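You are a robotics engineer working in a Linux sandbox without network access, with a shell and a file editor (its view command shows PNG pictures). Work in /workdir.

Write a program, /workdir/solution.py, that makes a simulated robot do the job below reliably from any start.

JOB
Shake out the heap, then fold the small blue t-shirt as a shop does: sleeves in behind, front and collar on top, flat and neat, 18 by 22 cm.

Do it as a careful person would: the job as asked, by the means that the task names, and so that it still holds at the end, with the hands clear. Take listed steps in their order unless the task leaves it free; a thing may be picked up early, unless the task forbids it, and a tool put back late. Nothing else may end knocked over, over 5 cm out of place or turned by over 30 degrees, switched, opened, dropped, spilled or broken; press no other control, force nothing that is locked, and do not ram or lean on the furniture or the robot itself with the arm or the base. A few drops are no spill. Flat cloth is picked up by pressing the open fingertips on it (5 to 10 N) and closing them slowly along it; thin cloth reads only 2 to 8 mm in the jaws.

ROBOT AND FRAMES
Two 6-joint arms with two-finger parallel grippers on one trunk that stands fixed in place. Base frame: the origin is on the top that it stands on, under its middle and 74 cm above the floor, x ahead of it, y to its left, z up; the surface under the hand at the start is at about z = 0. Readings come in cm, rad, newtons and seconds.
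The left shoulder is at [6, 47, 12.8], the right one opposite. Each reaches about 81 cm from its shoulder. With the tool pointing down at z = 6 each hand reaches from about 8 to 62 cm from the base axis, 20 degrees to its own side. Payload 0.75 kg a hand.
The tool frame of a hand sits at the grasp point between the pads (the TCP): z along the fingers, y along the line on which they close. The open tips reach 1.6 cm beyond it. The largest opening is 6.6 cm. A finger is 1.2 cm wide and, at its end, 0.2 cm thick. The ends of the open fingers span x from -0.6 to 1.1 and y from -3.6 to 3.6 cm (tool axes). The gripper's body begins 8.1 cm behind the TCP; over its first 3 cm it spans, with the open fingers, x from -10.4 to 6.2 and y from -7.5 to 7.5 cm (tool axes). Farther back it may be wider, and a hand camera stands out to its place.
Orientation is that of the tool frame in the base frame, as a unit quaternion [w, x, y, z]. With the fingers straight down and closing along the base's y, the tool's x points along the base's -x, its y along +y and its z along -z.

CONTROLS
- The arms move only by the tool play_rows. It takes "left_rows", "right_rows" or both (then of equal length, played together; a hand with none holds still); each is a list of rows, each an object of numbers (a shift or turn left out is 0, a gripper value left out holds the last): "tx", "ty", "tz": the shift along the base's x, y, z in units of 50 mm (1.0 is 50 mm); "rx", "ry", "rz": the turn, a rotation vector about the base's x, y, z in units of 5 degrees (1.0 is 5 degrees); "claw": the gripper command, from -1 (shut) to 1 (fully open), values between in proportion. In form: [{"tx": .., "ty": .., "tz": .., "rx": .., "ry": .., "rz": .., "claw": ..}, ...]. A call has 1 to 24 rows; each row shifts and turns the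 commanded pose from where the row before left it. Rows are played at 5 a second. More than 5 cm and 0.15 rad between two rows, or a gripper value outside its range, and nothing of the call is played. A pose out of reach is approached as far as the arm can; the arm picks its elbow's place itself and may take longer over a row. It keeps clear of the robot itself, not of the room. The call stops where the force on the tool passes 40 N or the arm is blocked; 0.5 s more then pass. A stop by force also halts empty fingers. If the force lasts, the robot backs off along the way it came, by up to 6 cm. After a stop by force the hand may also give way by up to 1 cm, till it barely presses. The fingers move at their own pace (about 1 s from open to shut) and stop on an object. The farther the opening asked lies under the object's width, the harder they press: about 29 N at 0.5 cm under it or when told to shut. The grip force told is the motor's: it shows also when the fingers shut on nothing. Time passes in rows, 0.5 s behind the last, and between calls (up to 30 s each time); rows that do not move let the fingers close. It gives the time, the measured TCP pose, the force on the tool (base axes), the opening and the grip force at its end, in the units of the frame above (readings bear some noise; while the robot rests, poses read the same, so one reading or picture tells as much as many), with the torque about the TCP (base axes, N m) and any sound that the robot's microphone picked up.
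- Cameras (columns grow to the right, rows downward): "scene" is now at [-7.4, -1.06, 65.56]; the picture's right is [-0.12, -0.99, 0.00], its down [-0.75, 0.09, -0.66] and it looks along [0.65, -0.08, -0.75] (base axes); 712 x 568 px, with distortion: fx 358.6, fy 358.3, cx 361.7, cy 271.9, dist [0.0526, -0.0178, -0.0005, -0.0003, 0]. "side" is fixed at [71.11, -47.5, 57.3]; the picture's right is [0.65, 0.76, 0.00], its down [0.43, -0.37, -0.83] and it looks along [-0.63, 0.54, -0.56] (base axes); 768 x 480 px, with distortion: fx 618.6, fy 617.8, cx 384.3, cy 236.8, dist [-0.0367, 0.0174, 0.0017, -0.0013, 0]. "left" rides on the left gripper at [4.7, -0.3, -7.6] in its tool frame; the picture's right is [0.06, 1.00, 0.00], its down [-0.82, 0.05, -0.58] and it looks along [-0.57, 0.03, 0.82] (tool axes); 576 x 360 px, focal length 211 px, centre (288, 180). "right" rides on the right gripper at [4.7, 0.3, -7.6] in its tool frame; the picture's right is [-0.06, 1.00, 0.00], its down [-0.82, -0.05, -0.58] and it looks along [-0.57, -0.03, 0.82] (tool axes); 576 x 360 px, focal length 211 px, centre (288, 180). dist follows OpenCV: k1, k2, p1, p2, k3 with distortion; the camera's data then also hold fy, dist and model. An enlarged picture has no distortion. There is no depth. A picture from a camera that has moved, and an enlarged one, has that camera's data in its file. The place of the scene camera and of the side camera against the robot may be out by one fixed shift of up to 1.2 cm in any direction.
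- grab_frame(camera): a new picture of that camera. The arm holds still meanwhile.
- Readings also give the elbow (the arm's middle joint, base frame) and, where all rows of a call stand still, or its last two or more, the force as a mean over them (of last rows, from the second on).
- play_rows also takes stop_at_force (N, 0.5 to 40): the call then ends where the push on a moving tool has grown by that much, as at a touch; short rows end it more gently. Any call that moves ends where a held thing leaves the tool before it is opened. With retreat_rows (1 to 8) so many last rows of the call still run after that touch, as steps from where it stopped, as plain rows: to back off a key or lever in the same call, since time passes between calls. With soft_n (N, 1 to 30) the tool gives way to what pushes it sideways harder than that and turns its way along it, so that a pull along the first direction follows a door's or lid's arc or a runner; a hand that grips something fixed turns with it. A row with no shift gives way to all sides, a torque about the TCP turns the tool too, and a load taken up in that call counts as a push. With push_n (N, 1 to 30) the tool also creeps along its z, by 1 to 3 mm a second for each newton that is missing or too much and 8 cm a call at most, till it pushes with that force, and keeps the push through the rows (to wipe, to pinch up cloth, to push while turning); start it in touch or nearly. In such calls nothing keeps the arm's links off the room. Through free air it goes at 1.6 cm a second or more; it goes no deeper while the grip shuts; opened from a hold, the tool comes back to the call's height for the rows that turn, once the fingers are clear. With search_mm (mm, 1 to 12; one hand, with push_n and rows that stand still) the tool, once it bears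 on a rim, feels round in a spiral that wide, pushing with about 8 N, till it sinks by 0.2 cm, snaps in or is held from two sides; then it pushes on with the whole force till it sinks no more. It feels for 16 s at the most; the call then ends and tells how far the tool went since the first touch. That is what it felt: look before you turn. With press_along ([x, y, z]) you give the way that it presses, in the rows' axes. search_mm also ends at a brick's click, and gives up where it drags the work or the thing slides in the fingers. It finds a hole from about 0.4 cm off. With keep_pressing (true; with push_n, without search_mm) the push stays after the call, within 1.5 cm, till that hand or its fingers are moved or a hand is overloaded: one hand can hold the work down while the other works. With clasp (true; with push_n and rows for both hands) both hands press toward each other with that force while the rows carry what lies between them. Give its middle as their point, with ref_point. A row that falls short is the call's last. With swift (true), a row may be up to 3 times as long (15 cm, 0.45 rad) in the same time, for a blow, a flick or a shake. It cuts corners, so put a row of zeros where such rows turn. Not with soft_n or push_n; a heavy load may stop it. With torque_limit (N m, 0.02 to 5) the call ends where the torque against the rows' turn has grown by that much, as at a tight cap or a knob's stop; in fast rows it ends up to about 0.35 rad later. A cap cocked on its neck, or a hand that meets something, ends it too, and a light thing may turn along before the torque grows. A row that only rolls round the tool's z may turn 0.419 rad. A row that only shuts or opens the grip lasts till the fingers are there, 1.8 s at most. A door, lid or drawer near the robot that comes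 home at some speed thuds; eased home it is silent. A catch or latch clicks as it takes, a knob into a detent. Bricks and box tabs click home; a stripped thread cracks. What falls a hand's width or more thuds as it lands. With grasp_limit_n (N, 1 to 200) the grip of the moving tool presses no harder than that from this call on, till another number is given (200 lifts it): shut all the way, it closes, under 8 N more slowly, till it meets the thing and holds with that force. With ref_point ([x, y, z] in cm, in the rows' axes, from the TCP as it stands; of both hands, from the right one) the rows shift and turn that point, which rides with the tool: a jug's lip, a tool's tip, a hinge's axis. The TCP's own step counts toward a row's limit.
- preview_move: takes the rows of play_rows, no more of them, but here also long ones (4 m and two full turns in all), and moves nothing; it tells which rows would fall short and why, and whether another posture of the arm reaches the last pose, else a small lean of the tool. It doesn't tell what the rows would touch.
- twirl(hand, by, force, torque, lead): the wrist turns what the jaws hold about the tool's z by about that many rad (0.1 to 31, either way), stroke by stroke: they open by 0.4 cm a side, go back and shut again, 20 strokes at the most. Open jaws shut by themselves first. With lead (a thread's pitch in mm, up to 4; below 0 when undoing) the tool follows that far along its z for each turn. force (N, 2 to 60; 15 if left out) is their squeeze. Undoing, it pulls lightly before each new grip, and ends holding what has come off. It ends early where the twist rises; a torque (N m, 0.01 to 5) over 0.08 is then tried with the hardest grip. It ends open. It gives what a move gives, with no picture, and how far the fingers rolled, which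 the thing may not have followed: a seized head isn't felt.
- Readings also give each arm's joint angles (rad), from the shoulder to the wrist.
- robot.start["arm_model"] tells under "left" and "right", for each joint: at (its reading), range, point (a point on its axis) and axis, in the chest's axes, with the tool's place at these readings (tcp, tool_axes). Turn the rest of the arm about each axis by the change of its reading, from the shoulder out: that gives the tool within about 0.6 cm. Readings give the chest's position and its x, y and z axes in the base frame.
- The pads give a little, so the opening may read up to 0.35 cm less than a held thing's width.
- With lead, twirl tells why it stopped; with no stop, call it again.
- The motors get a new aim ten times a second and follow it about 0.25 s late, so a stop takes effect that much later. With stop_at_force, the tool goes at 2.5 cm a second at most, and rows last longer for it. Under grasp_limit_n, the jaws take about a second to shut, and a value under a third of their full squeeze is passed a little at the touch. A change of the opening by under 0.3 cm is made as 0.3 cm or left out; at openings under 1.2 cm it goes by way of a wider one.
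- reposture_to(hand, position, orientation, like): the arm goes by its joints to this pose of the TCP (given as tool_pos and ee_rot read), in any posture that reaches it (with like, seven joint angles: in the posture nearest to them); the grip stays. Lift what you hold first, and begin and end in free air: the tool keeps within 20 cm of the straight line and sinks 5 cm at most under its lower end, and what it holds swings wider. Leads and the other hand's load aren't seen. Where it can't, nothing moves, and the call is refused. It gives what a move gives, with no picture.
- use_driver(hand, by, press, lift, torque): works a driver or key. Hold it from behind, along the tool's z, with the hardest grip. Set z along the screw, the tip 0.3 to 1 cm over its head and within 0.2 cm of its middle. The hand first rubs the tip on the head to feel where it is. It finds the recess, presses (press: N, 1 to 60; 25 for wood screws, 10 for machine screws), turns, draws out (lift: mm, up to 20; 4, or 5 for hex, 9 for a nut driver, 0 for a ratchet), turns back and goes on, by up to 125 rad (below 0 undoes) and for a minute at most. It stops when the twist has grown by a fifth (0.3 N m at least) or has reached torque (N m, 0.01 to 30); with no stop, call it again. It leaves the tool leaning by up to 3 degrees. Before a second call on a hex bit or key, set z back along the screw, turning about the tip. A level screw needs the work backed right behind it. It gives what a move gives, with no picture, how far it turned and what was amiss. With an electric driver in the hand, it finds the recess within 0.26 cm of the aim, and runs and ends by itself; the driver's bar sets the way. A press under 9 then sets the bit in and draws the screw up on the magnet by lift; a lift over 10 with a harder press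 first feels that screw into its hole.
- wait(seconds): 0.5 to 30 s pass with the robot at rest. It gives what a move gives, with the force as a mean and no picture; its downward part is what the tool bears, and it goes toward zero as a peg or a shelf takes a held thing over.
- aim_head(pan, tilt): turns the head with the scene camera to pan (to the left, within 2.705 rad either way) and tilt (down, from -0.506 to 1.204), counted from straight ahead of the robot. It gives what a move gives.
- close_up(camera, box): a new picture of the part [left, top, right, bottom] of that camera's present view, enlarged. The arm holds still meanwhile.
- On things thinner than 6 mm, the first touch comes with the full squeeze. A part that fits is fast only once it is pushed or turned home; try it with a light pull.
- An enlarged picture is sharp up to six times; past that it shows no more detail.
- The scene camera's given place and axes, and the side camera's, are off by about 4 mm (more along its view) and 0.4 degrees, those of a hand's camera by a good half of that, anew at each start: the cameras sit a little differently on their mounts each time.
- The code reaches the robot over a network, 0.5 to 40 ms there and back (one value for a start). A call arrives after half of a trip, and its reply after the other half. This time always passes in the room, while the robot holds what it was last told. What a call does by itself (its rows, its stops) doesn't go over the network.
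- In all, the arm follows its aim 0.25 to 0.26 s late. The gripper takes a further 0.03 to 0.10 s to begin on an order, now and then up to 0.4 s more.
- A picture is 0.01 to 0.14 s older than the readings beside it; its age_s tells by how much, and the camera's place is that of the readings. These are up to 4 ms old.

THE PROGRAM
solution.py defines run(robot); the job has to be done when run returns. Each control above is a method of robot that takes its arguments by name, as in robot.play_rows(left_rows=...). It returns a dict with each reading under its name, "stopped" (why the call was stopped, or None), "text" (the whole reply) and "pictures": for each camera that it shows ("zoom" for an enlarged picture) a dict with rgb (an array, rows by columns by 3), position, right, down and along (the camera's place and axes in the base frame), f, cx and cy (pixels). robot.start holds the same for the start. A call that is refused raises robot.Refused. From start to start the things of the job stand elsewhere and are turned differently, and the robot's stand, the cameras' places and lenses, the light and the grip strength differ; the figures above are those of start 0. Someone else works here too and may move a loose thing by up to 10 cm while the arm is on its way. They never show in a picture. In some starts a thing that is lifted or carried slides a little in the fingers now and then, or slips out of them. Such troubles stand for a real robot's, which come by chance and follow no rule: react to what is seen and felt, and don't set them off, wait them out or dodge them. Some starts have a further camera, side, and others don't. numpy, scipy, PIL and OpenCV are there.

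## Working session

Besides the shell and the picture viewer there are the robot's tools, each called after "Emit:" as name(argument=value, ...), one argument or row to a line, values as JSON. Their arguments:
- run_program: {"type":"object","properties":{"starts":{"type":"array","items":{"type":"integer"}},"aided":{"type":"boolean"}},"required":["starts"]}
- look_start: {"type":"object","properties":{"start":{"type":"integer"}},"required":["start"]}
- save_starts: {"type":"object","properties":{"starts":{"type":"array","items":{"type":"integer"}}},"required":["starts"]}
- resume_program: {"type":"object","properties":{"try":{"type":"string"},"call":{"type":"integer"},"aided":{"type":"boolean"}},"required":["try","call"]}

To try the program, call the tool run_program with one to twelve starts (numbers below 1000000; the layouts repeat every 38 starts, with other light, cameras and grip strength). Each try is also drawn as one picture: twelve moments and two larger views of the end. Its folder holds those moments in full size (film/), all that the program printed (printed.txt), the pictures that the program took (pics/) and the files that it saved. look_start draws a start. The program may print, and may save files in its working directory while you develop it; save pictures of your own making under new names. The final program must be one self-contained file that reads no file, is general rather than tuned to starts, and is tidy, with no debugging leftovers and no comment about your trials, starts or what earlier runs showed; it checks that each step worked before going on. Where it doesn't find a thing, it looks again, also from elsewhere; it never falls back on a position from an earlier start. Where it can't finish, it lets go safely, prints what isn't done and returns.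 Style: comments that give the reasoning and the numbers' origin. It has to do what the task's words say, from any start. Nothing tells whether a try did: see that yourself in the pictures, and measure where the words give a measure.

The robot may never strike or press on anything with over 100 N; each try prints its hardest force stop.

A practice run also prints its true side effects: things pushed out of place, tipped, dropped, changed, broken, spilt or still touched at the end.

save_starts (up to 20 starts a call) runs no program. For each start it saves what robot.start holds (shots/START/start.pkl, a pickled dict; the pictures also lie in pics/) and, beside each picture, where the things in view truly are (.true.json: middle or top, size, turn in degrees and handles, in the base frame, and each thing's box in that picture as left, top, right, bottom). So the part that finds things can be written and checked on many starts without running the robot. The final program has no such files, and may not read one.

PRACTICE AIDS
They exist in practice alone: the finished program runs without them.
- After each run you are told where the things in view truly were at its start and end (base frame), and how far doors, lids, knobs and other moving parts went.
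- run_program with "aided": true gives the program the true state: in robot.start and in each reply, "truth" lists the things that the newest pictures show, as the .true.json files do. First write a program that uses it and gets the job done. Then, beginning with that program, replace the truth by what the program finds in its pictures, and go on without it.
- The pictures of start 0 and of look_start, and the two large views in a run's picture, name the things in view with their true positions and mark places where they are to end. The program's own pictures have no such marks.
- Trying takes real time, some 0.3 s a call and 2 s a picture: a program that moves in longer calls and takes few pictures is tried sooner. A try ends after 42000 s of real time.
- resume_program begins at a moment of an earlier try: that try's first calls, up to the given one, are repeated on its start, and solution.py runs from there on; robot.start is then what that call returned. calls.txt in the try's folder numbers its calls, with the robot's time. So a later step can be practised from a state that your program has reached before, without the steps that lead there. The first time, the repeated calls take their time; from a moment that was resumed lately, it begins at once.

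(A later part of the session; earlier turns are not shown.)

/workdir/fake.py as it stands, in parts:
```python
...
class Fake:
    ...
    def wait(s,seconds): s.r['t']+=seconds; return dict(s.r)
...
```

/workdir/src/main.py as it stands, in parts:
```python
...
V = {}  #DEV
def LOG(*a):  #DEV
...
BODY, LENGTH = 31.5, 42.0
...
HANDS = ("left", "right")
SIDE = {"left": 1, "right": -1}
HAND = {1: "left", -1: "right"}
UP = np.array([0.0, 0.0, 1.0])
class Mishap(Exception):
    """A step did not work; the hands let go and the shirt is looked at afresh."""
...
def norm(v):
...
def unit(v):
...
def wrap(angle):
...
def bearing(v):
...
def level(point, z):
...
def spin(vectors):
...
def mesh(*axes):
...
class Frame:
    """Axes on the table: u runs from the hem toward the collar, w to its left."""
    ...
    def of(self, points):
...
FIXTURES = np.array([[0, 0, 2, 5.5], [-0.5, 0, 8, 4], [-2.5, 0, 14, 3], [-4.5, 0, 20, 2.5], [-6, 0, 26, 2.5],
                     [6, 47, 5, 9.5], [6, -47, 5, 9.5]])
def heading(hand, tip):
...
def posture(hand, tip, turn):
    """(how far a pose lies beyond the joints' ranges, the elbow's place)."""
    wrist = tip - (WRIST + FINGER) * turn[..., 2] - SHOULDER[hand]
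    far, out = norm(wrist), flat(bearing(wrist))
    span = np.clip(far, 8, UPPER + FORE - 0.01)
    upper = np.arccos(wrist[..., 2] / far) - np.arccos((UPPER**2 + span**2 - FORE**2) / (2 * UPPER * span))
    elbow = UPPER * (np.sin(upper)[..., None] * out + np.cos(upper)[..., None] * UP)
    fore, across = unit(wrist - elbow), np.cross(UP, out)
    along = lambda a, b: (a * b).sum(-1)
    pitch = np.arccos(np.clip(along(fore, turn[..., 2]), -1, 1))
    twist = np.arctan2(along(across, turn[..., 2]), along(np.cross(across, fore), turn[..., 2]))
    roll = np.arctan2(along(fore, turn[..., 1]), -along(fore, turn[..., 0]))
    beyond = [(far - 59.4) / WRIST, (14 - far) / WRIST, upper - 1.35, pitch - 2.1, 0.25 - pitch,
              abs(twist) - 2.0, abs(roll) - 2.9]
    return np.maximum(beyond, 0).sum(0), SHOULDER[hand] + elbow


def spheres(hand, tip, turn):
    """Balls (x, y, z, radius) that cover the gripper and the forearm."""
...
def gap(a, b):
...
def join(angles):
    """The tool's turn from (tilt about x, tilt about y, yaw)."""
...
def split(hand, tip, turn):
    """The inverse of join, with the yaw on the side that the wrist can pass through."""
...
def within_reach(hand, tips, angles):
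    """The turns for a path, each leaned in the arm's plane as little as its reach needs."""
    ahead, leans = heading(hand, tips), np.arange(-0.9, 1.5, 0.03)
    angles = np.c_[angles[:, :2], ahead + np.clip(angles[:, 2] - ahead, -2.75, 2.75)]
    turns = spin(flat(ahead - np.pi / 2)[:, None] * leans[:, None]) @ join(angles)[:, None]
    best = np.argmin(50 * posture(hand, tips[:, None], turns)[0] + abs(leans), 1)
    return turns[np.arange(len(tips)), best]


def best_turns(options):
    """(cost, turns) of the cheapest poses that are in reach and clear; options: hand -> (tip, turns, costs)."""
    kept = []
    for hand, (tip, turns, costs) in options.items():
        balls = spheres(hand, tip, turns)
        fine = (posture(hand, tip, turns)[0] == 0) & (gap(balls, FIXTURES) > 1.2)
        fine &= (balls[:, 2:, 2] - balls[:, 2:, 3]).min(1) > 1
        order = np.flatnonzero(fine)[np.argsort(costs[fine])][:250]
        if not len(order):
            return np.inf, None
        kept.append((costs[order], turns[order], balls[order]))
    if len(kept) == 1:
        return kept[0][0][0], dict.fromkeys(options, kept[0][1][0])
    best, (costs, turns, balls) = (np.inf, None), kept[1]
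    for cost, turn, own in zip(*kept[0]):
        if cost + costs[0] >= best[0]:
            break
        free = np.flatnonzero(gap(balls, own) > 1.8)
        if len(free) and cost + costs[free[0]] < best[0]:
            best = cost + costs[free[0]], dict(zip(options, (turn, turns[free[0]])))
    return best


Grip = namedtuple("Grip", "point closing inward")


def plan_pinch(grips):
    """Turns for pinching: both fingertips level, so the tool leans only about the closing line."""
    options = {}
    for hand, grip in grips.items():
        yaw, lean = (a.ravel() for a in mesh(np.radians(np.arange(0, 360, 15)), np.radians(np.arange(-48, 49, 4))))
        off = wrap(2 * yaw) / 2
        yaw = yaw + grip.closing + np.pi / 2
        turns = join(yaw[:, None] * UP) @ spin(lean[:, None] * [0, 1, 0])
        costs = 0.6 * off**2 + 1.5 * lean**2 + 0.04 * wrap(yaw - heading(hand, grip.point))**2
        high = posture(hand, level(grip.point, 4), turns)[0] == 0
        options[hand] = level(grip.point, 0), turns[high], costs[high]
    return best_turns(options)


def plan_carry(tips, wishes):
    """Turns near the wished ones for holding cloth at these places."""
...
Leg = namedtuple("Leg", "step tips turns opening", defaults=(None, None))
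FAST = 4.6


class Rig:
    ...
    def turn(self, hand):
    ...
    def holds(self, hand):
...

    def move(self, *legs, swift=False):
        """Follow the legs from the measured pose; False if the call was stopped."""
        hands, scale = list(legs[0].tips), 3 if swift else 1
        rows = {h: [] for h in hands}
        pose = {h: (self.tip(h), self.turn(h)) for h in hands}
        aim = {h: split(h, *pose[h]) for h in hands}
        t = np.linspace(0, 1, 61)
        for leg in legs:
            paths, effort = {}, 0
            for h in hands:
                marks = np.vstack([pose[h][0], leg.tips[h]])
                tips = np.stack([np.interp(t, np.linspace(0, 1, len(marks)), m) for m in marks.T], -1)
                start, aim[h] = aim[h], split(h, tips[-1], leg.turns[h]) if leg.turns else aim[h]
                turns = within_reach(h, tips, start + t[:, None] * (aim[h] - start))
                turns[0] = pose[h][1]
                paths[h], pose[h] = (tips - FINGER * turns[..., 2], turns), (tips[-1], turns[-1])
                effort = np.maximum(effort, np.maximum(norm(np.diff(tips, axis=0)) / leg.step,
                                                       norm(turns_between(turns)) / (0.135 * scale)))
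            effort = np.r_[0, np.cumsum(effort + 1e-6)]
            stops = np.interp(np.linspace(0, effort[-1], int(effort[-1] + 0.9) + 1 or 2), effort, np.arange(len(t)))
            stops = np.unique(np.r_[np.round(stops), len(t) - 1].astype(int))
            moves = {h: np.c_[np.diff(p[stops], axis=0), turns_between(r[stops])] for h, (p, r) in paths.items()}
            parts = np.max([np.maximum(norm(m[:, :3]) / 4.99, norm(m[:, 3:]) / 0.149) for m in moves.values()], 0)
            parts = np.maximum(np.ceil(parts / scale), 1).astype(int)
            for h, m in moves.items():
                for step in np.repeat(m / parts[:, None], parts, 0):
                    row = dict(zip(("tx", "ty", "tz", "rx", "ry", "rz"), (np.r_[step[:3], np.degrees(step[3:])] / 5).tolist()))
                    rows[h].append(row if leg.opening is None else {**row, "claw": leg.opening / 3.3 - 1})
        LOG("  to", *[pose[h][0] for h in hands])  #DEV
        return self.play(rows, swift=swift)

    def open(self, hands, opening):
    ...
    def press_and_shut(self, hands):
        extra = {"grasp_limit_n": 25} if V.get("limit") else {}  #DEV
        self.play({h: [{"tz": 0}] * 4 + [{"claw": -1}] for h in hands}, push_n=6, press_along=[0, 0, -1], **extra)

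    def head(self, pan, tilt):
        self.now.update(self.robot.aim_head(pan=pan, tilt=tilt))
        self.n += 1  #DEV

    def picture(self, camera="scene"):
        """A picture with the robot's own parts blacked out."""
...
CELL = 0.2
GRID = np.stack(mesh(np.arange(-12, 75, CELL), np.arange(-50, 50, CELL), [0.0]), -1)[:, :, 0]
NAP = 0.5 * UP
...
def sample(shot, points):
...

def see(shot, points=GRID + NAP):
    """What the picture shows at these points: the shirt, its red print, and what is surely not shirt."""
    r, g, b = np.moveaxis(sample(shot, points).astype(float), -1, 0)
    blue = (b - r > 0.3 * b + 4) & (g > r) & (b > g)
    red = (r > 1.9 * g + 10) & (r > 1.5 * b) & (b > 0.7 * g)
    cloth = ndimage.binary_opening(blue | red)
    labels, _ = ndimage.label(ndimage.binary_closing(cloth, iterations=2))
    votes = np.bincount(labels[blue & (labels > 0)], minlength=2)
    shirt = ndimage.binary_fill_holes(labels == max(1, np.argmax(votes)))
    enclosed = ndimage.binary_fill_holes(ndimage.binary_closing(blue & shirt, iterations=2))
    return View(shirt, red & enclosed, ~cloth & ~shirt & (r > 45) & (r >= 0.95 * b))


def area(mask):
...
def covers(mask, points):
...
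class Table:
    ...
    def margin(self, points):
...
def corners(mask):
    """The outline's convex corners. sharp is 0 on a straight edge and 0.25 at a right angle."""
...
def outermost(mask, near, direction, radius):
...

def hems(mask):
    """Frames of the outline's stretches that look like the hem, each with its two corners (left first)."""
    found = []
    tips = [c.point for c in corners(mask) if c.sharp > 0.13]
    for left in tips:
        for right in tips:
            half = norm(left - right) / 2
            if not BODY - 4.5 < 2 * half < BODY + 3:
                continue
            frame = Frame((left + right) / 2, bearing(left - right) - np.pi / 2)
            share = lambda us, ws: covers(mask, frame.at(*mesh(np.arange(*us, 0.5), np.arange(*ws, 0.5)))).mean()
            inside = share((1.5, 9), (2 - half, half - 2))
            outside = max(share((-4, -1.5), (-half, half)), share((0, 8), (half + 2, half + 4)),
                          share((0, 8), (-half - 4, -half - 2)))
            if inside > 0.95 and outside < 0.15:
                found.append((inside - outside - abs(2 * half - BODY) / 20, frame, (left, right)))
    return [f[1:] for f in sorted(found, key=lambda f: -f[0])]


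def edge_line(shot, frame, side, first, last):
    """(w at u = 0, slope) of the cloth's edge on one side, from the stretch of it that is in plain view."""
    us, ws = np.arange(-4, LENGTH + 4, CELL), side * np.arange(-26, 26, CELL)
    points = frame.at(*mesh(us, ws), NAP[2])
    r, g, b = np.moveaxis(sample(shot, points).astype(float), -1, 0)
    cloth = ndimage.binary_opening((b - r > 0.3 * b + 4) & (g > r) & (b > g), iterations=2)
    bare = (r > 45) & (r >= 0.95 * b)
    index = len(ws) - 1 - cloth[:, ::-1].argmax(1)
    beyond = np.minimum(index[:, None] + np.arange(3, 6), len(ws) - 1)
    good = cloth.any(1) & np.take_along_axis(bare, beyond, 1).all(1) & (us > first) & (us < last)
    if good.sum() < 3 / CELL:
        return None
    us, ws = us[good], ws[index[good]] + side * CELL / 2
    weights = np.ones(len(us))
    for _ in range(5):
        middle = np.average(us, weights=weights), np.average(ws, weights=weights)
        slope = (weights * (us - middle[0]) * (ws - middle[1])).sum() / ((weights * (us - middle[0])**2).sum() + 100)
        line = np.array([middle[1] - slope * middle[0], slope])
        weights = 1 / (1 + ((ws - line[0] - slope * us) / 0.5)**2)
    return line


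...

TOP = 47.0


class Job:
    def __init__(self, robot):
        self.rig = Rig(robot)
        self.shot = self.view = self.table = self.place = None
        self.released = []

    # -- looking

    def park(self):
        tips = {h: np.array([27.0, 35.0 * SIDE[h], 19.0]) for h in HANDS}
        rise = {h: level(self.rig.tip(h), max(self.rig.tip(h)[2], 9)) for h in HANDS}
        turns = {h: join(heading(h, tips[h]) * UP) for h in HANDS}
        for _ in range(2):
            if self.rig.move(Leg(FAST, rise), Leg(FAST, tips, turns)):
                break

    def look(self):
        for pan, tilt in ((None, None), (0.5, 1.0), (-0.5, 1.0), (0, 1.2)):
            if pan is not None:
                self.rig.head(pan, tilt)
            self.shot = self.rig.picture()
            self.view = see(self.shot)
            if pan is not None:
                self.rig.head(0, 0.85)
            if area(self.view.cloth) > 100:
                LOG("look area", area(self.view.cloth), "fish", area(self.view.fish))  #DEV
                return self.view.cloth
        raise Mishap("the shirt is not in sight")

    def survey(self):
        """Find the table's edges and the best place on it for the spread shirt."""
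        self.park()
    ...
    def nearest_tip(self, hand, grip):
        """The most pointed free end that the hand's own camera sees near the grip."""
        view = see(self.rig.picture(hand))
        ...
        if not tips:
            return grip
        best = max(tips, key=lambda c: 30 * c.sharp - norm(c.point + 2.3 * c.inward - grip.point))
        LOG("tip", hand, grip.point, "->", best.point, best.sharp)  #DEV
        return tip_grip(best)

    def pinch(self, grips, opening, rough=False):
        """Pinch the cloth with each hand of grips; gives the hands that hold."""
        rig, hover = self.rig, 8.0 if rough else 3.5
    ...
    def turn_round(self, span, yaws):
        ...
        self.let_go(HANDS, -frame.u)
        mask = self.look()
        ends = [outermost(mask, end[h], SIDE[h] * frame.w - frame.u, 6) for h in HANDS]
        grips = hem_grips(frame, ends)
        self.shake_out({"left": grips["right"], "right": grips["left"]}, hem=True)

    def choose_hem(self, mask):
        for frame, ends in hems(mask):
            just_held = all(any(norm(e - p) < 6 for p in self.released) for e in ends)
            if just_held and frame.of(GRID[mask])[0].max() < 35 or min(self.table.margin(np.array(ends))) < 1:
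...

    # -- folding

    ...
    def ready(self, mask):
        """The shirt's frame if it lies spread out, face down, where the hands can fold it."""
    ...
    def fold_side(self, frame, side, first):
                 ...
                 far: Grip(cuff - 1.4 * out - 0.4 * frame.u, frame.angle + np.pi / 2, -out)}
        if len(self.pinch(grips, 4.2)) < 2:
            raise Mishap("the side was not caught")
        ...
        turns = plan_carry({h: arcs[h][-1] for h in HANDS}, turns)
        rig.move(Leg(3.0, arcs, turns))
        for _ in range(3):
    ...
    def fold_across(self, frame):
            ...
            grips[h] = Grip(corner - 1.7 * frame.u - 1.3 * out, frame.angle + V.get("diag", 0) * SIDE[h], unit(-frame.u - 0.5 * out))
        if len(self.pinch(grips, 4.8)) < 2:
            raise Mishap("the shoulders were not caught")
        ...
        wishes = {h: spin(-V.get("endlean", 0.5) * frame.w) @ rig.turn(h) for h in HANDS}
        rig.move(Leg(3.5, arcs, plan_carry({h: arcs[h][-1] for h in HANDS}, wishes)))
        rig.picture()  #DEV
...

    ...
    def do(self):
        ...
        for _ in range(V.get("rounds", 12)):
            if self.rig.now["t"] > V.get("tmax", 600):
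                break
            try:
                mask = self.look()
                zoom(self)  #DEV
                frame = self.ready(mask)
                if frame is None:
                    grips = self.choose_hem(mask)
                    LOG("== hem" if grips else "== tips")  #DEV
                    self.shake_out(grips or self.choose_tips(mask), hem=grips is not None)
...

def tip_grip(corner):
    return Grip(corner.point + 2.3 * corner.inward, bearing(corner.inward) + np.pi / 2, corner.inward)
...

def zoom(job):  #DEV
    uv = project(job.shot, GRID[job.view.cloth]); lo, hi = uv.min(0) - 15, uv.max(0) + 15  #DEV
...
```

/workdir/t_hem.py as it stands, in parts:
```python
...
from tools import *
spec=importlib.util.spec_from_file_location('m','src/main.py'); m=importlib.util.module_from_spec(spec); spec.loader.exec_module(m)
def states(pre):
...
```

View /workdir/v/a.png

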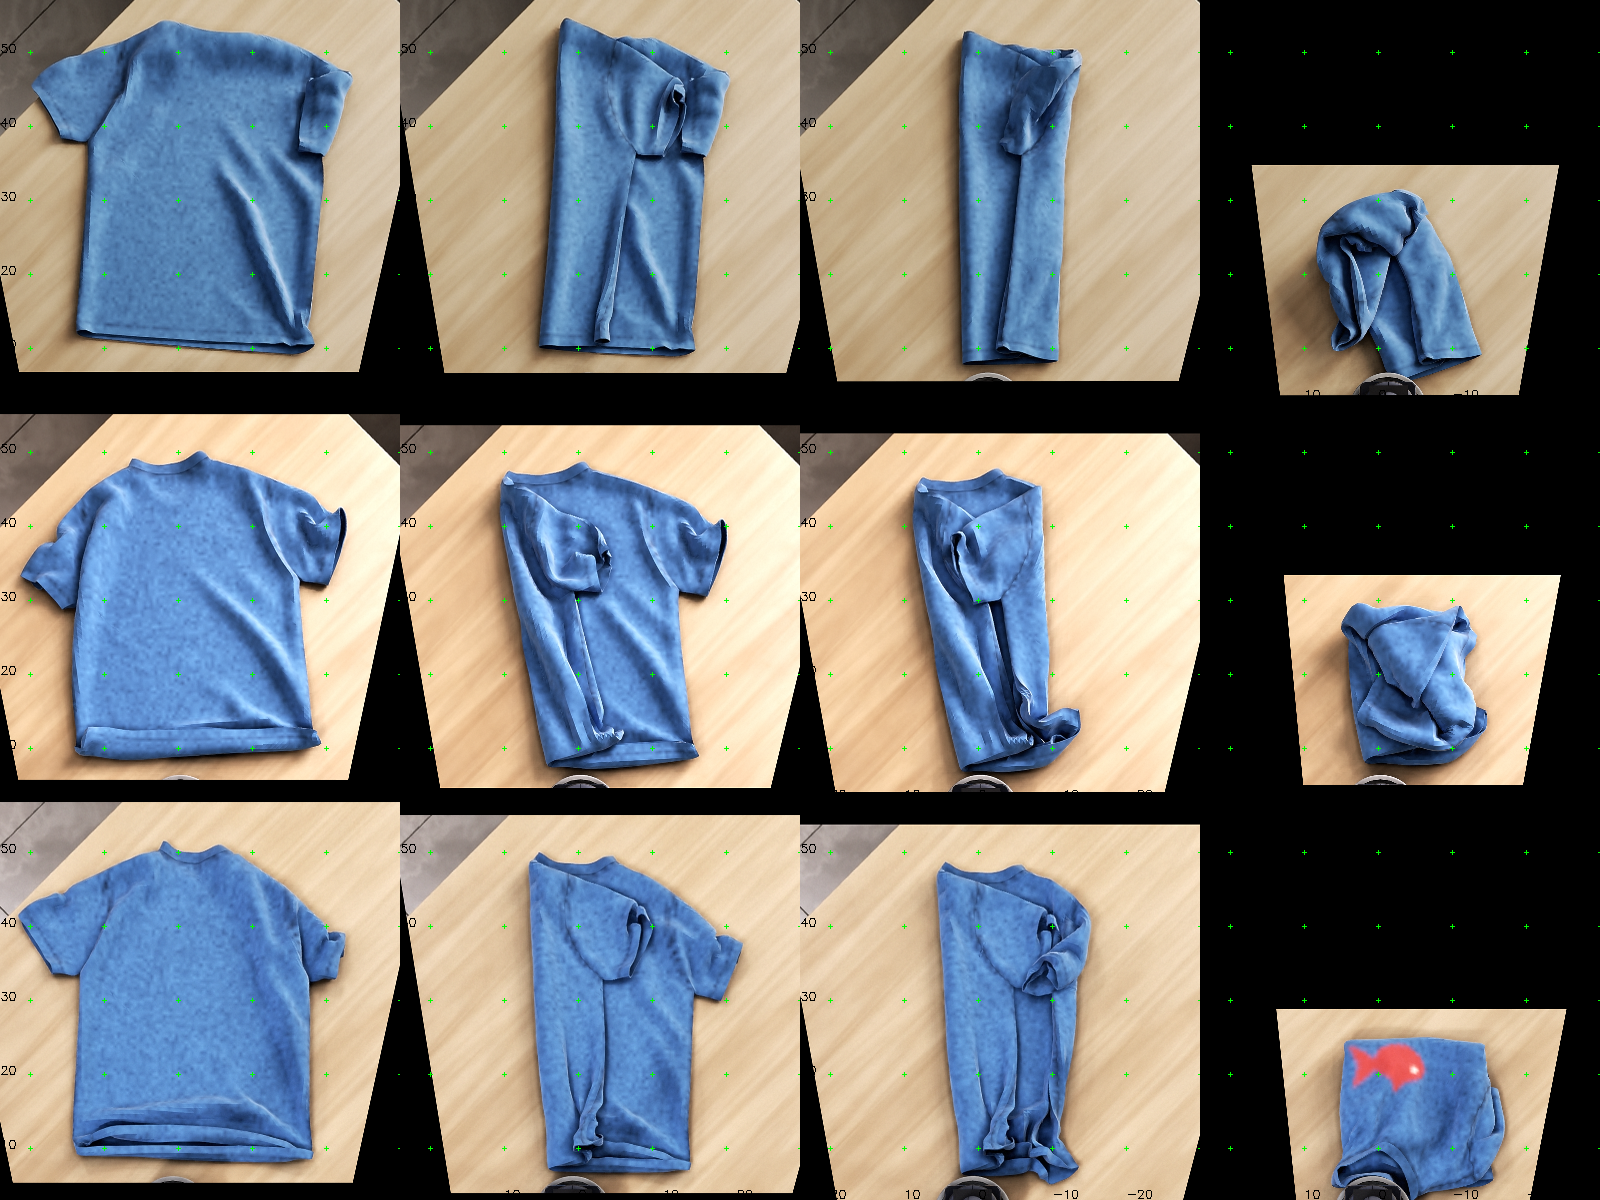

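```bash
cd /workdir && cp src/main.py src/main_009.py && python3 - <<'E'
s=open('src/main.py').read()
def rep(a,b,n=1):
    global s
    assert s.count(a)>=1,(a,s.count(a))
    if n==1: assert s.count(a)==1,(a,s.count(a))
    s=s.replace(a,b)
def between(a,b,new):
    global s
    i=s.index(a); j=s.index(b,i); s=s[:i]+new+s[j:]
rep("abs(roll) - 2.9]","abs(roll) - 2.5]")
rep("-2.75, 2.75)]","-2.4, 2.4)]")
rep("def best_turns(options):","def best_turns(options, obstacles=FIXTURES):")
rep("(gap(balls, FIXTURES) > 1.2)","(gap(balls, obstacles) > 1.2)")
rep('Grip = namedtuple("Grip", "point closing inward")','Grip = namedtuple("Grip", "point closing inward later", defaults=(0.0,))')
rep("def plan_pinch(grips):","def plan_pinch(grips, obstacles):")
rep("""        costs = 0.6 * off**2 + 1.5 * lean**2 + 0.04 * wrap(yaw - heading(hand, grip.point))**2
""","""        roll = wrap(yaw - heading(hand, grip.point))
        costs = 0.6 * off**2 + 1.5 * lean**2 + 0.03 * roll**2 + 0.06 * (roll + grip.later)**2
""")
rep("""turns[high], costs[high]
    return best_turns(options)""","""turns[high], costs[high]
    return best_turns(options, obstacles)""")
rep("FAST = 4.6\n","FAST, FREE = 4.6, 8.0\n")
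rep("""    def move(self, *legs, swift=False):
        \"\"\"Follow the legs from the measured pose; False if the call was stopped.\"\"\"
        hands, scale = list(legs[0].tips), 3 if swift else 1
""","""    def move(self, *legs):
        \"\"\"Follow the legs from the measured pose; False if the call was stopped.\"\"\"
        hands, swift = list(legs[0].tips), any(leg.step > FAST for leg in legs)
""")
rep("/ (0.135 * scale)))","/ (0.03 * max(leg.step, FAST))))")
rep("np.ceil(parts / scale)","np.ceil(parts / (3 if swift else 1))")
rep("""        extra = {"grasp_limit_n": 25} if V.get("limit") else {}  #DEV
""","")
rep("press_along=[0, 0, -1], **extra)","press_along=[0, 0, -1])")
rep("""    def head(self, pan, tilt):""","""    def wait(self, seconds):
        self.now.update(self.robot.wait(seconds=seconds))
        self.n += 1  #DEV

    def plan(self, grips):
        return plan_pinch(grips, np.vstack([FIXTURES] + [spheres(h, self.tip(h), self.turn(h)) for h in HANDS if h not in grips]))

    def head(self, pan, tilt):""")
between("def hems(mask):","def edge_line(",'''def hems(mask):
    """Frames of the outline's stretches that look like the hem, each with its two corners (left first)."""
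    found = []
    tips = [c.point for c in corners(mask) if c.sharp > 0.12]
    for left in tips:
        for right in tips:
            half = norm(left - right) / 2
            if not BODY - 3 < 2 * half < BODY + 2:
                continue
            frame = Frame((left + right) / 2, bearing(left - right) - np.pi / 2)
            share = lambda us, ws: covers(mask, frame.at(*mesh(np.linspace(*us, 20), np.linspace(*ws, 20)))).mean()
            flaws = 1 - share((1, 2.8), (2 - half, half - 2)) + share((-3, -1.2), (-half, half))
            for s in (1, -1):
                flaws += 1 - share((2, 10), (s * (half - 3), s * (half - 1.2))) + share((0, 10), (s * (half + 1.2), s * (half + 3)))
            if flaws < 0.25:
                found.append((flaws, frame, (left, right)))
    return [f[1:] for f in sorted(found, key=lambda f: f[0])]


''')
rep('''TOP = 47.0

''','''TOP = 47.0
PARK = {h: np.array([27.0, 35.0 * SIDE[h], 19.0]) for h in HANDS}
Hang = namedtuple("Hang", "sag length aside fish")


class Hold:
    """The hands that hold the shirt, and how they stand to the line between them."""

    def __init__(self, rig, angle):
        self.hands = [h for h in HANDS if rig.holds(h)]
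        if not self.hands:
            raise Mishap("the shirt is not in the fingers")
        left, right = rig.tip(self.hands[0]), rig.tip(self.hands[-1])
        self.span, self.height = norm(left - right), (left[2] + right[2]) / 2
        self.frame = Frame((left + right) / 2, wrap(bearing(left - right) - np.pi / 2) if self.span else angle)
        self.yaws = {h: split(h, rig.tip(h), rig.turn(h))[2] - self.frame.angle for h in self.hands}

    def at(self, frame, u, z):
        return {h: frame.at(u, SIDE[h] * max(self.span / 2, 5), z) for h in self.hands}

    def path(self, start, end, heights):
        """Places for the hands while the held line slides and turns from one frame to the other."""
        steps = [self.at(Frame(start.origin * (1 - t) + end.origin * t, start.angle * (1 - t) + end.angle * t), 0, heights(t))
                 for t in np.linspace(0, 1, 9)[1:]]
        return {h: [step[h] for step in steps] for h in self.hands}

    def turns(self, frame, u, z, lean):
        tips, wishes = self.at(frame, u, z), {}
        for h, tip in tips.items():
            yaw = heading(h, tip) + np.clip(self.yaws[h] + frame.angle - heading(h, tip), -1.7, 1.7)
            wishes[h] = spin(-lean * frame.w) @ join(yaw * UP)
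        return plan_carry(tips, wishes)

''')
between("    def park(self):","    def look(self):",'''    def park(self, hands=HANDS):
        """Draw the fingers back along their own line, and take the hands out of the picture."""
        rig = self.rig
        for _ in range(2):
            back = {h: rig.tip(h) - 4 * rig.turn(h)[:, 2] for h in hands}
            if rig.move(Leg(2.0, back), Leg(FAST, {h: level(back[h], max(back[h][2], 10)) for h in hands}),
                        Leg(FREE, {h: PARK[h] for h in hands}, {h: join(heading(h, PARK[h]) * UP) for h in hands})):
                break

''')
rep("        return tip_grip(best)\n","        return tip_grip(best, 2.0)\n")
rep("best = max(tips, key=lambda c: 30 * c.sharp - norm(c.point + 2.3 * c.inward - grip.point))","best = max(tips, key=lambda c: 30 * c.sharp - norm(c.point + 2.0 * c.inward - grip.point))")
between("    def pinch(self, grips","    # -- folding",'''    def pinch(self, grips, opening=4.4, heap=False):
        """Pinch the cloth with each hand of grips; True if they all hold."""
        rig, hover = self.rig, 8.0 if heap else 4.0
        at = lambda hands, z: {h: level(grips[h].point, z) for h in hands}
        cost, turns = rig.plan(grips)
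        LOG("pinch", {h: np.round(g.point[:2], 1).tolist() for h, g in grips.items()}, "cost", cost)  #DEV
        if turns is None:
            raise Mishap("the cloth is out of reach")
        LOG("  turns", {h: np.degrees(split(h, grips[h].point, turns[h])).round().tolist() for h in grips})  #DEV
        rise = [Leg(2.5, {h: rig.tip(h) + 7 * UP - 2 * rig.turn(h)[:, 2] for h in grips})] * any(rig.tip(h)[2] < 12 for h in grips)
        rig.move(*rise, Leg(FREE, at(grips, hover + 6), turns, opening), Leg(3.0, at(grips, hover)))
        if any(norm(rig.tip(h) - level(grips[h].point, hover)) > 4 for h in grips):
            raise Mishap("a hand did not get to the cloth")
        near = np.any([norm(GRID - g.point) < 12 for g in grips.values()], 0)
        if area(near & is_blue(sample(rig.picture(), GRID + NAP)) & ndimage.binary_erosion(self.view.bare, iterations=7)) > 8:
            raise Mishap("the shirt was moved")
        better = {h: (self.nearest_tip if heap else self.realign)(h, grips[h]) for h in grips}
        first = []
        if not heap:
            grips = better
        elif rig.plan(better)[1]:
            grips, turns = better, rig.plan(better)[1]
            first = [Leg(FREE, at(grips, hover), turns)]
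        empty = list(grips)
        for _ in range(3):
            rig.move(*first, Leg(2.5, at(empty, 2.6), turns), Leg(1.0, at(empty, 0.7)))
            for h in empty: rig.picture(h)  #DEV
            rig.press_and_shut(empty)
            empty, first = [h for h in empty if not rig.holds(h)], []
            if not empty:
                return True
            LOG("EMPTY", empty)  #DEV
            grips = {h: g._replace(point=g.point + 0.9 * g.inward) for h, g in grips.items()}
            rig.move(Leg(2.5, {h: rig.tip(h) + 3 * UP for h in empty}, None, opening + 0.5))
        return False

    def let_go(self):
        self.released = [level(self.rig.tip(h), 0) for h in HANDS]
        self.rig.open(HANDS, 3.0)
        self.park()

    # -- shaking out

    def hanging(self, hold):
        """How the cloth hangs: the sag of its upper edge, its lowest end's depth and place, the print's area."""
        middle = np.mean([self.rig.tip(h) for h in hold.hands], 0)
        drops, ws = np.arange(-2, middle[2] + 2, CELL), np.arange(-30, 30, CELL)
        view = see(self.rig.picture(), middle + ws[:, None] * self.place.w - drops[:, None, None] * UP)
        centre, rows = view.cloth[:, abs(ws) < 2].any(1), np.flatnonzero(view.cloth.any(1))
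        if not centre.any():
            return Hang(0.0, LENGTH, 0.0, 0.0)
        return Hang(drops[centre.argmax()], drops[rows[-1]], ws[view.cloth[rows[-1]]].mean(), area(view.fish))

    def room(self, aside):
        """How far ahead of the shirt's place the table goes on."""
        us = np.arange(15, 42.0)
        inside = np.minimum(*[self.table.margin(self.place.at(us, aside + w)) for w in (8, -8)]) > 2.5
        return us[inside].max(initial=15)

    def hang_up(self, u, shake):
        """Lift the shirt by what the hands hold, shake it if asked, and pull it taut."""
        rig, place = self.rig, self.place
        hold = Hold(rig, place.angle)
        idle = [h for h in HANDS if h not in hold.hands]
        if idle:
            self.park(idle)
        u, top = min(u, self.room(0) - 3), TOP + 6 * len(idle)
        path = hold.path(hold.frame, Frame(place.at(u, 0), place.angle), lambda t: hold.height + (top - hold.height) * t**0.7)
        legs = [Leg(6, path, hold.turns(place, u, top, 0.7), 0.0)]
        if shake:
            legs += [Leg(14, hold.at(place, u + ahead, top + z)) for ahead, z in ((4, -7), (-2, 2), (4, -7), (0, 0))]
        rig.move(*legs)
        for tries in (2, 1, 0):
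            if not all(rig.holds(h) for h in hold.hands):
                LOG("SLIP")  #DEV
                return self.hang_up(u, False)
            if tries == 2:
                rig.wait(1.0)
            hang = self.hanging(hold)
            span = norm(rig.tip(hold.hands[0]) - rig.tip(hold.hands[-1]))
            LOG("hang span", span, "sag", hang.sag, "length", hang.length, "aside", hang.aside, "fish", hang.fish)  #DEV
            taut = min(np.hypot(span, 2.3 * max(hang.sag, 0)), 44)
            if idle or not tries or taut < span + 1.2:
                break
            hold.span = taut + 0.5
            rig.move(Leg(3, hold.at(place, u, top), hold.turns(place, u, top, 0.7)))
        return hold, hang

    def lay_out(self, hold, hang):
        """Draw the hanging cloth out over the table toward the robot, and keep hold of it."""
        rig, place = self.rig, self.place
        high = float(np.clip(hang.length, 18, TOP + 2)) + 3
        run = min(high + 3, self.room(hang.aside))
        low = max(high - 0.92 * run, 2.0)
        rig.move(Leg(FAST, hold.at(place, run, high), hold.turns(place, run, high, 0.6)),
                 Leg(5.5, hold.at(place, 2, low), hold.turns(place, 2, low, 0.4)))

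    def regrasp(self, mask, age):
        """Keep one grip, and take the end that lies farthest from it with the other hand."""
        rig = self.rig
        options = []
        for corner in corners(mask):
            ahead = self.place.of(corner.point)[0]
            if ahead > 11 and self.table.margin(corner.point + corner.inward) > 0:
                for hand in [h for h in HANDS if not rig.holds(h)] or HANDS:
                    apart = norm(corner.point - level(rig.tip(HAND[-SIDE[hand]]), 0))
                    stale = 30 * (age[hand] >= 2) + 25 * max(rig.now[hand + "_gripper_width"] - 0.5, 0)
                    options.append((ahead + 0.6 * apart + 30 * min(corner.sharp, 0.25) + stale, hand, tip_grip(corner, 1.7)))
        options = [(worth - 3 * rig.plan({h: g})[0], h, g) for worth, h, g in sorted(options, key=lambda o: -o[0])[:5]]
        LOG("regrasp", [(round(float(w), 1), h, g.point[:2].round().tolist()) for w, h, g in options])  #DEV
        if not options:
            raise Mishap("the shirt shows no free end")
        _, hand, grip = max(options, key=lambda o: o[0])
        rig.open([hand], 3.0)
        self.pinch({hand: grip})
        return {h: 0 if h == hand else age[h] + 1 for h in HANDS}

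    def fling(self, hold):
        """Swing the shirt out by its hem and draw it back, so that it settles flat, the collar first."""
        rig, place = self.rig, self.place
        hold.span += 0.5
        end = hold.turns(place, 0, 1.3, V.get("lean", 0.6))
        rig.move(Leg(13, hold.at(place, 44, TOP), hold.turns(place, 44, TOP, 0.7)), Leg(9, hold.at(place, 31, 36)),
                 Leg(6, hold.at(place, 11, 12.5), end), Leg(4, hold.at(place, 0, 1.3)))
        rig.picture()  #DEV

    def turn_round(self, hold):
        """The back faces the robot: lay the hem down a quarter turned, and take it up with the hands swapped."""
        LOG("TURN")  #DEV
        rig = self.rig
        x = min(28.0, self.table.margin(np.zeros(3)) - hold.span / 2 - 4)
        hold.span = min(hold.span, 2 * (x - 11))
        side = max((1, -1), key=lambda s: self.table.margin(np.array([x + hold.span / 2, 20.0 * s, 0])))
        frame = Frame((x, -5.0 * side), side * np.pi / 2)
        path = hold.path(Hold(rig, 0).frame, Frame(frame.at(22, 0), frame.angle), lambda t: TOP - 12 * t * t)
        end = hold.at(frame, 0, 1.3)
        rig.move(Leg(FAST, path, hold.turns(frame, 22, TOP - 12, 0.3)),
                 Leg(FAST, {h: [hold.at(frame, 9, 8)[h], end[h]] for h in HANDS}, hold.turns(frame, 0, 1.3, 0.3)))
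        self.let_go()
        mask = self.look()
        zoom(self)  #DEV
        ends = [outermost(mask, end[h], SIDE[h] * frame.w - frame.u, 6) for h in HANDS]
        return self.hem_grips(frame, ends, swap=True)

    def hem_grips(self, frame, ends, swap):
        grips = {}
        for side, end in zip((1, -1), ends):
            hand, out = HAND[-side if swap else side], side * frame.w
            later = wrap(self.place.angle - frame.angle - np.pi * swap) + heading(hand, end) + 1.2 * SIDE[hand]
            deep, inside, skew = V.get("hem", (0.9, 1.2, 0.0))
            grips[hand] = Grip(end + deep * frame.u - inside * out, frame.angle - side * skew, unit(frame.u - out), later)
        return grips

    def choose_hem(self, mask):
        for frame, ends in hems(mask):
            if min(self.table.margin(np.array(ends))) < 0.5:
                continue
            for swap in (True, False) if area(self.view.fish) > 8 else (False, True):
                grips = self.hem_grips(frame, ends, swap)
                if abs(wrap(self.place.angle - frame.angle - np.pi * swap)) < 1.9 and self.rig.plan(grips)[1]:
                    return grips
        return None

    def choose_tips(self, mask):
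        tips = [c for c in corners(mask) if self.table.margin(c.point + 2 * c.inward) > 1]
        worth = [40 * min(c.sharp, 0.27) + 0.5 * min([25] + [norm(c.point - p) for p in self.released]) for c in tips]
        pairs = sorted(((worth[i] + worth[j] + min(norm(a.point - b.point), 34), i, j) for i, a in enumerate(tips)
                        for j, b in enumerate(tips) if norm(a.point - b.point) > 13 and bearing(a.point - b.point) > 0), reverse=True)
        best = (-np.inf, None)
        for value, i, j in pairs[:12]:
            if value > best[0]:
                for a, b in ((i, j), (j, i))[:1 + (abs(unit(tips[i].point - tips[j].point)[1]) < 0.3)]:
                    grips = {"left": tip_grip(tips[a], 2.0), "right": tip_grip(tips[b], 2.0)}
                    best = max(best, (value - 3 * self.rig.plan(grips)[0], grips), key=lambda b: b[0])
        if best[1] is None:
            singles = [(w - 3 * self.rig.plan({h: tip_grip(c, 2.0)})[0], {h: tip_grip(c, 2.0)}) for w, c in zip(worth, tips) for h in HANDS]
            best = max([best] + singles, key=lambda b: b[0])
        if best[1] is None:
            raise Mishap("no end of the shirt is in reach")
        return best[1]

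    def shake_out(self, mask):
        """Work from any two ends toward the hem's corners, and lay the shirt face down by these."""
        hem, age = self.choose_hem(mask), dict.fromkeys(HANDS, 0)
        if hem is None:
            LOG("== tips")  #DEV
            self.pinch(self.choose_tips(mask), 5.0, heap=True)
        for step in range(9):
            if self.rig.now["t"] > V.get("tmax", 600): return  #DEV
            if hem:
                LOG("== hem")  #DEV
                if any(self.rig.holds(h) for h in HANDS):
                    self.rig.open(HANDS, 3.0)
                self.pinch(hem)
                age = dict.fromkeys(HANDS, 0)
            hold, hang = self.hang_up(20 if hem else 28, shake=bool(hem) or step == 0)
            if hem and hold.span > BODY - 7 and hang.length > LENGTH - 7:
                if hang.fish > 8:
                    return self.fling(hold)
                hem = self.turn_round(hold)
                continue
            self.lay_out(hold, hang)
            mask = self.look()
            zoom(self)  #DEV
            hem = self.choose_hem(mask)
            if hem is None:
                age = self.regrasp(mask, age)

''')
rep("""def see(shot, points=GRID + NAP):""","""def is_blue(colours):
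    r, g, b = np.moveaxis(colours.astype(float), -1, 0)
    return (b - r > 0.3 * b + 4) & (g > r) & (b > g)


def see(shot, points=GRID + NAP):""")
rep("""    r, g, b = np.moveaxis(sample(shot, points).astype(float), -1, 0)
    blue = (b - r > 0.3 * b + 4) & (g > r) & (b > g)
""","""    colours = sample(shot, points)
    blue, (r, g, b) = is_blue(colours), np.moveaxis(colours.astype(float), -1, 0)
""")
rep("if len(self.pinch(grips, 4.2)) < 2:","if not self.pinch(grips, 4.2):")
rep("if len(self.pinch(grips, 4.8)) < 2:","if not self.pinch(grips, 4.8):")
rep("rig.move(Leg(3.0, arcs, turns))","rig.move(Leg(3.0, arcs, turns, 0.0))")
rep("for h in HANDS}, wishes)))","for h in HANDS}, wishes), 0.0))")
between("""                    grips = self.choose_hem(mask)
""","""                    continue
                LOG("== fold")""","""                    self.shake_out(mask)
                    self.let_go()
""")
between("def tip_grip(corner):","def zoom(job)",'''def tip_grip(corner, depth):
    return Grip(corner.point + depth * corner.inward, bearing(corner.inward) + np.pi / 2, corner.inward)


''')
rep("""            if self.rig.now["t"] > V.get("tmax", 600):
                break
            try:
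                mask = self.look()
                zoom(self)  #DEV
                frame = self.ready(mask)
                if frame is None:
""","""            try:
                mask = self.look()
                zoom(self)  #DEV
                frame = self.ready(mask)
                if self.rig.now["t"] > V.get("tmax", 600) + 25 * (frame is not None):
                    break
                if frame is None:
""")
open('src/main.py','w').write(s)
E
cat > src/variants.py <<'E'
rng = np.random.default_rng(int(np.asarray(robot.start["pictures"]["scene"]["rgb"], np.int64).sum()) % 100000)
V.update(lean=float(rng.choice([0.25, 0.6])), arc=float(rng.choice([0.4, 0.7])),
         hem=[(0.0, 1.2, 0.0), (1.1, 0.5, 1.57), (0.5, 0.5, 0.78)][int(rng.integers(3))],
         over=float(rng.choice([0.55, 0.85])), diag=float(rng.choice([0, 0.8])), endlean=float(rng.choice([0.2, 0.7])), tmax=115, rounds=6)
LOG("V", V)
E
cat fake.py
```

```text
"""kinematic stand-in: replays recorded pictures; checks row limits, reach and clearances.
usage: fake.py FIRST_SCENE_PNG [later scene pngs ...]  (the world advances at each release)"""
import pickle, json, sys, os, numpy as np, cv2
from scipy.spatial.transform import Rotation as Rot
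sys.path.insert(0,'/workdir')
import solution as S
from tools import load
class Fake:
    class Refused(Exception): pass
    def __init__(s,worlds,hang):
        s.start=pickle.load(open(f'/workdir/shots/0/start.pkl','rb'))
        s.r={k:v for k,v in s.start.items() if k not in('pictures','truth')}; s.r['text']='t: 0'
        s.worlds=[load(w) for w in worlds]; s.k=0; s.hang=[load(h) for h in hang]; s.nh=0
    def pose(s,h):
        R=Rot.from_quat(np.roll(s.r[h+'_ee_rot'],-1)).as_matrix(); return np.array(s.r[h+'_tool_pos'])+1.6*R[:,2],R
    def play_rows(s,left_rows=None,right_rows=None,swift=False,**k):
        rows={h:r for h,r in(('left',left_rows),('right',right_rows)) if r}; n=len(next(iter(rows.values())))
        assert all(len(r)==n<=24 for r in rows.values())
        worst=[0,99,99,99]; opened=False
        for i in range(n):
            for h in rows:
                w=rows[h][i]; p=np.array(s.r[h+'_tool_pos']);R=Rot.from_quat(np.roll(s.r[h+'_ee_rot'],-1))
                d=np.array([w.get(a,0) for a in('tx','ty','tz')])*5; v=np.radians(np.array([w.get(a,0) for a in('rx','ry','rz')])*5)
                f=3 if swift else 1
                assert np.linalg.norm(d)<=5*f and np.linalg.norm(v)<=.15*f,(d,v)
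                if 'claw' in w:
                    assert -1<=w['claw']<=1
                    opened|=s.r[h+'_gripper_width']<1 and w['claw']>-.9
                    s.r[h+'_gripper_width']=max(0.4,(w['claw']+1)*3.3)
                s.r[h+'_tool_pos']=(p+d).tolist(); s.r[h+'_ee_rot']=np.roll((Rot.from_rotvec(v)*R).as_quat(),1).tolist()
            B={h:S.spheres(h,*s.pose(h)) for h in S.HANDS}
            worst=[max(worst[0],*[S.posture(h,*s.pose(h))[0] for h in B]),min(worst[1],S.gap(B['left'],B['right'])),min(worst[2],*[S.gap(b,S.FIXTURES) for b in B.values()]),min(worst[3],*[(b[2:,2]-b[2:,3]).min() for b in B.values()])]
        if worst[0]>0.01 or min(worst[1:])<0.8: S.LOG('   !! strain %.2f arms %.1f post %.1f table %.1f'%tuple(worst))
        if opened: s.k=min(s.k+1,len(s.worlds)-1)
        s.r['t']=round(s.r['t']+.5+.2*n,1)
        return dict(s.r)
    def aim_head(s,**k): s.r['t']+=1; return dict(s.r)
    def wait(s,seconds): s.r['t']+=seconds; return dict(s.r)
    def grab_frame(s,camera):
        W=s.worlds[s.k]
        if camera=='scene':
            if s.pose('left')[0][2]>35: s.nh+=1; return {'pictures':{camera:s.hang[min(s.nh,len(s.hang))-1]}}
            return {'pictures':{camera:W}}
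        tip,R=s.pose(camera); g=1 if camera=='left' else -1
        c=dict(position=tip+R@[4.7,-.3*g,-9.2],right=R@[.06*g,1,0],down=R@[-.82,.05*g,-.58],along=R@[-.57,.03*g,.82],f=211,cx=288,cy=180)
        u,v=np.meshgrid(np.arange(576)-288,np.arange(360)-180); d=c['along']+u[...,None]/211*c['right']+v[...,None]/211*c['down']
        P=c['position']+d*((0.5-c['position'][2])/np.minimum(d[...,2],-1e-3))[...,None]
        c['rgb']=S.sample(W,P+[0.6,-0.4,0]); return {'pictures':{camera:c}}
    def close_up(s,camera,box): return {}
if __name__=='__main__':
    a=sys.argv[1:]; i=a.index('--') ; f=Fake(a[:i],a[i+1:]); os.chdir('/tmp')
    if os.path.exists('log.txt'): os.remove('log.txt')
    S.run(f)
```

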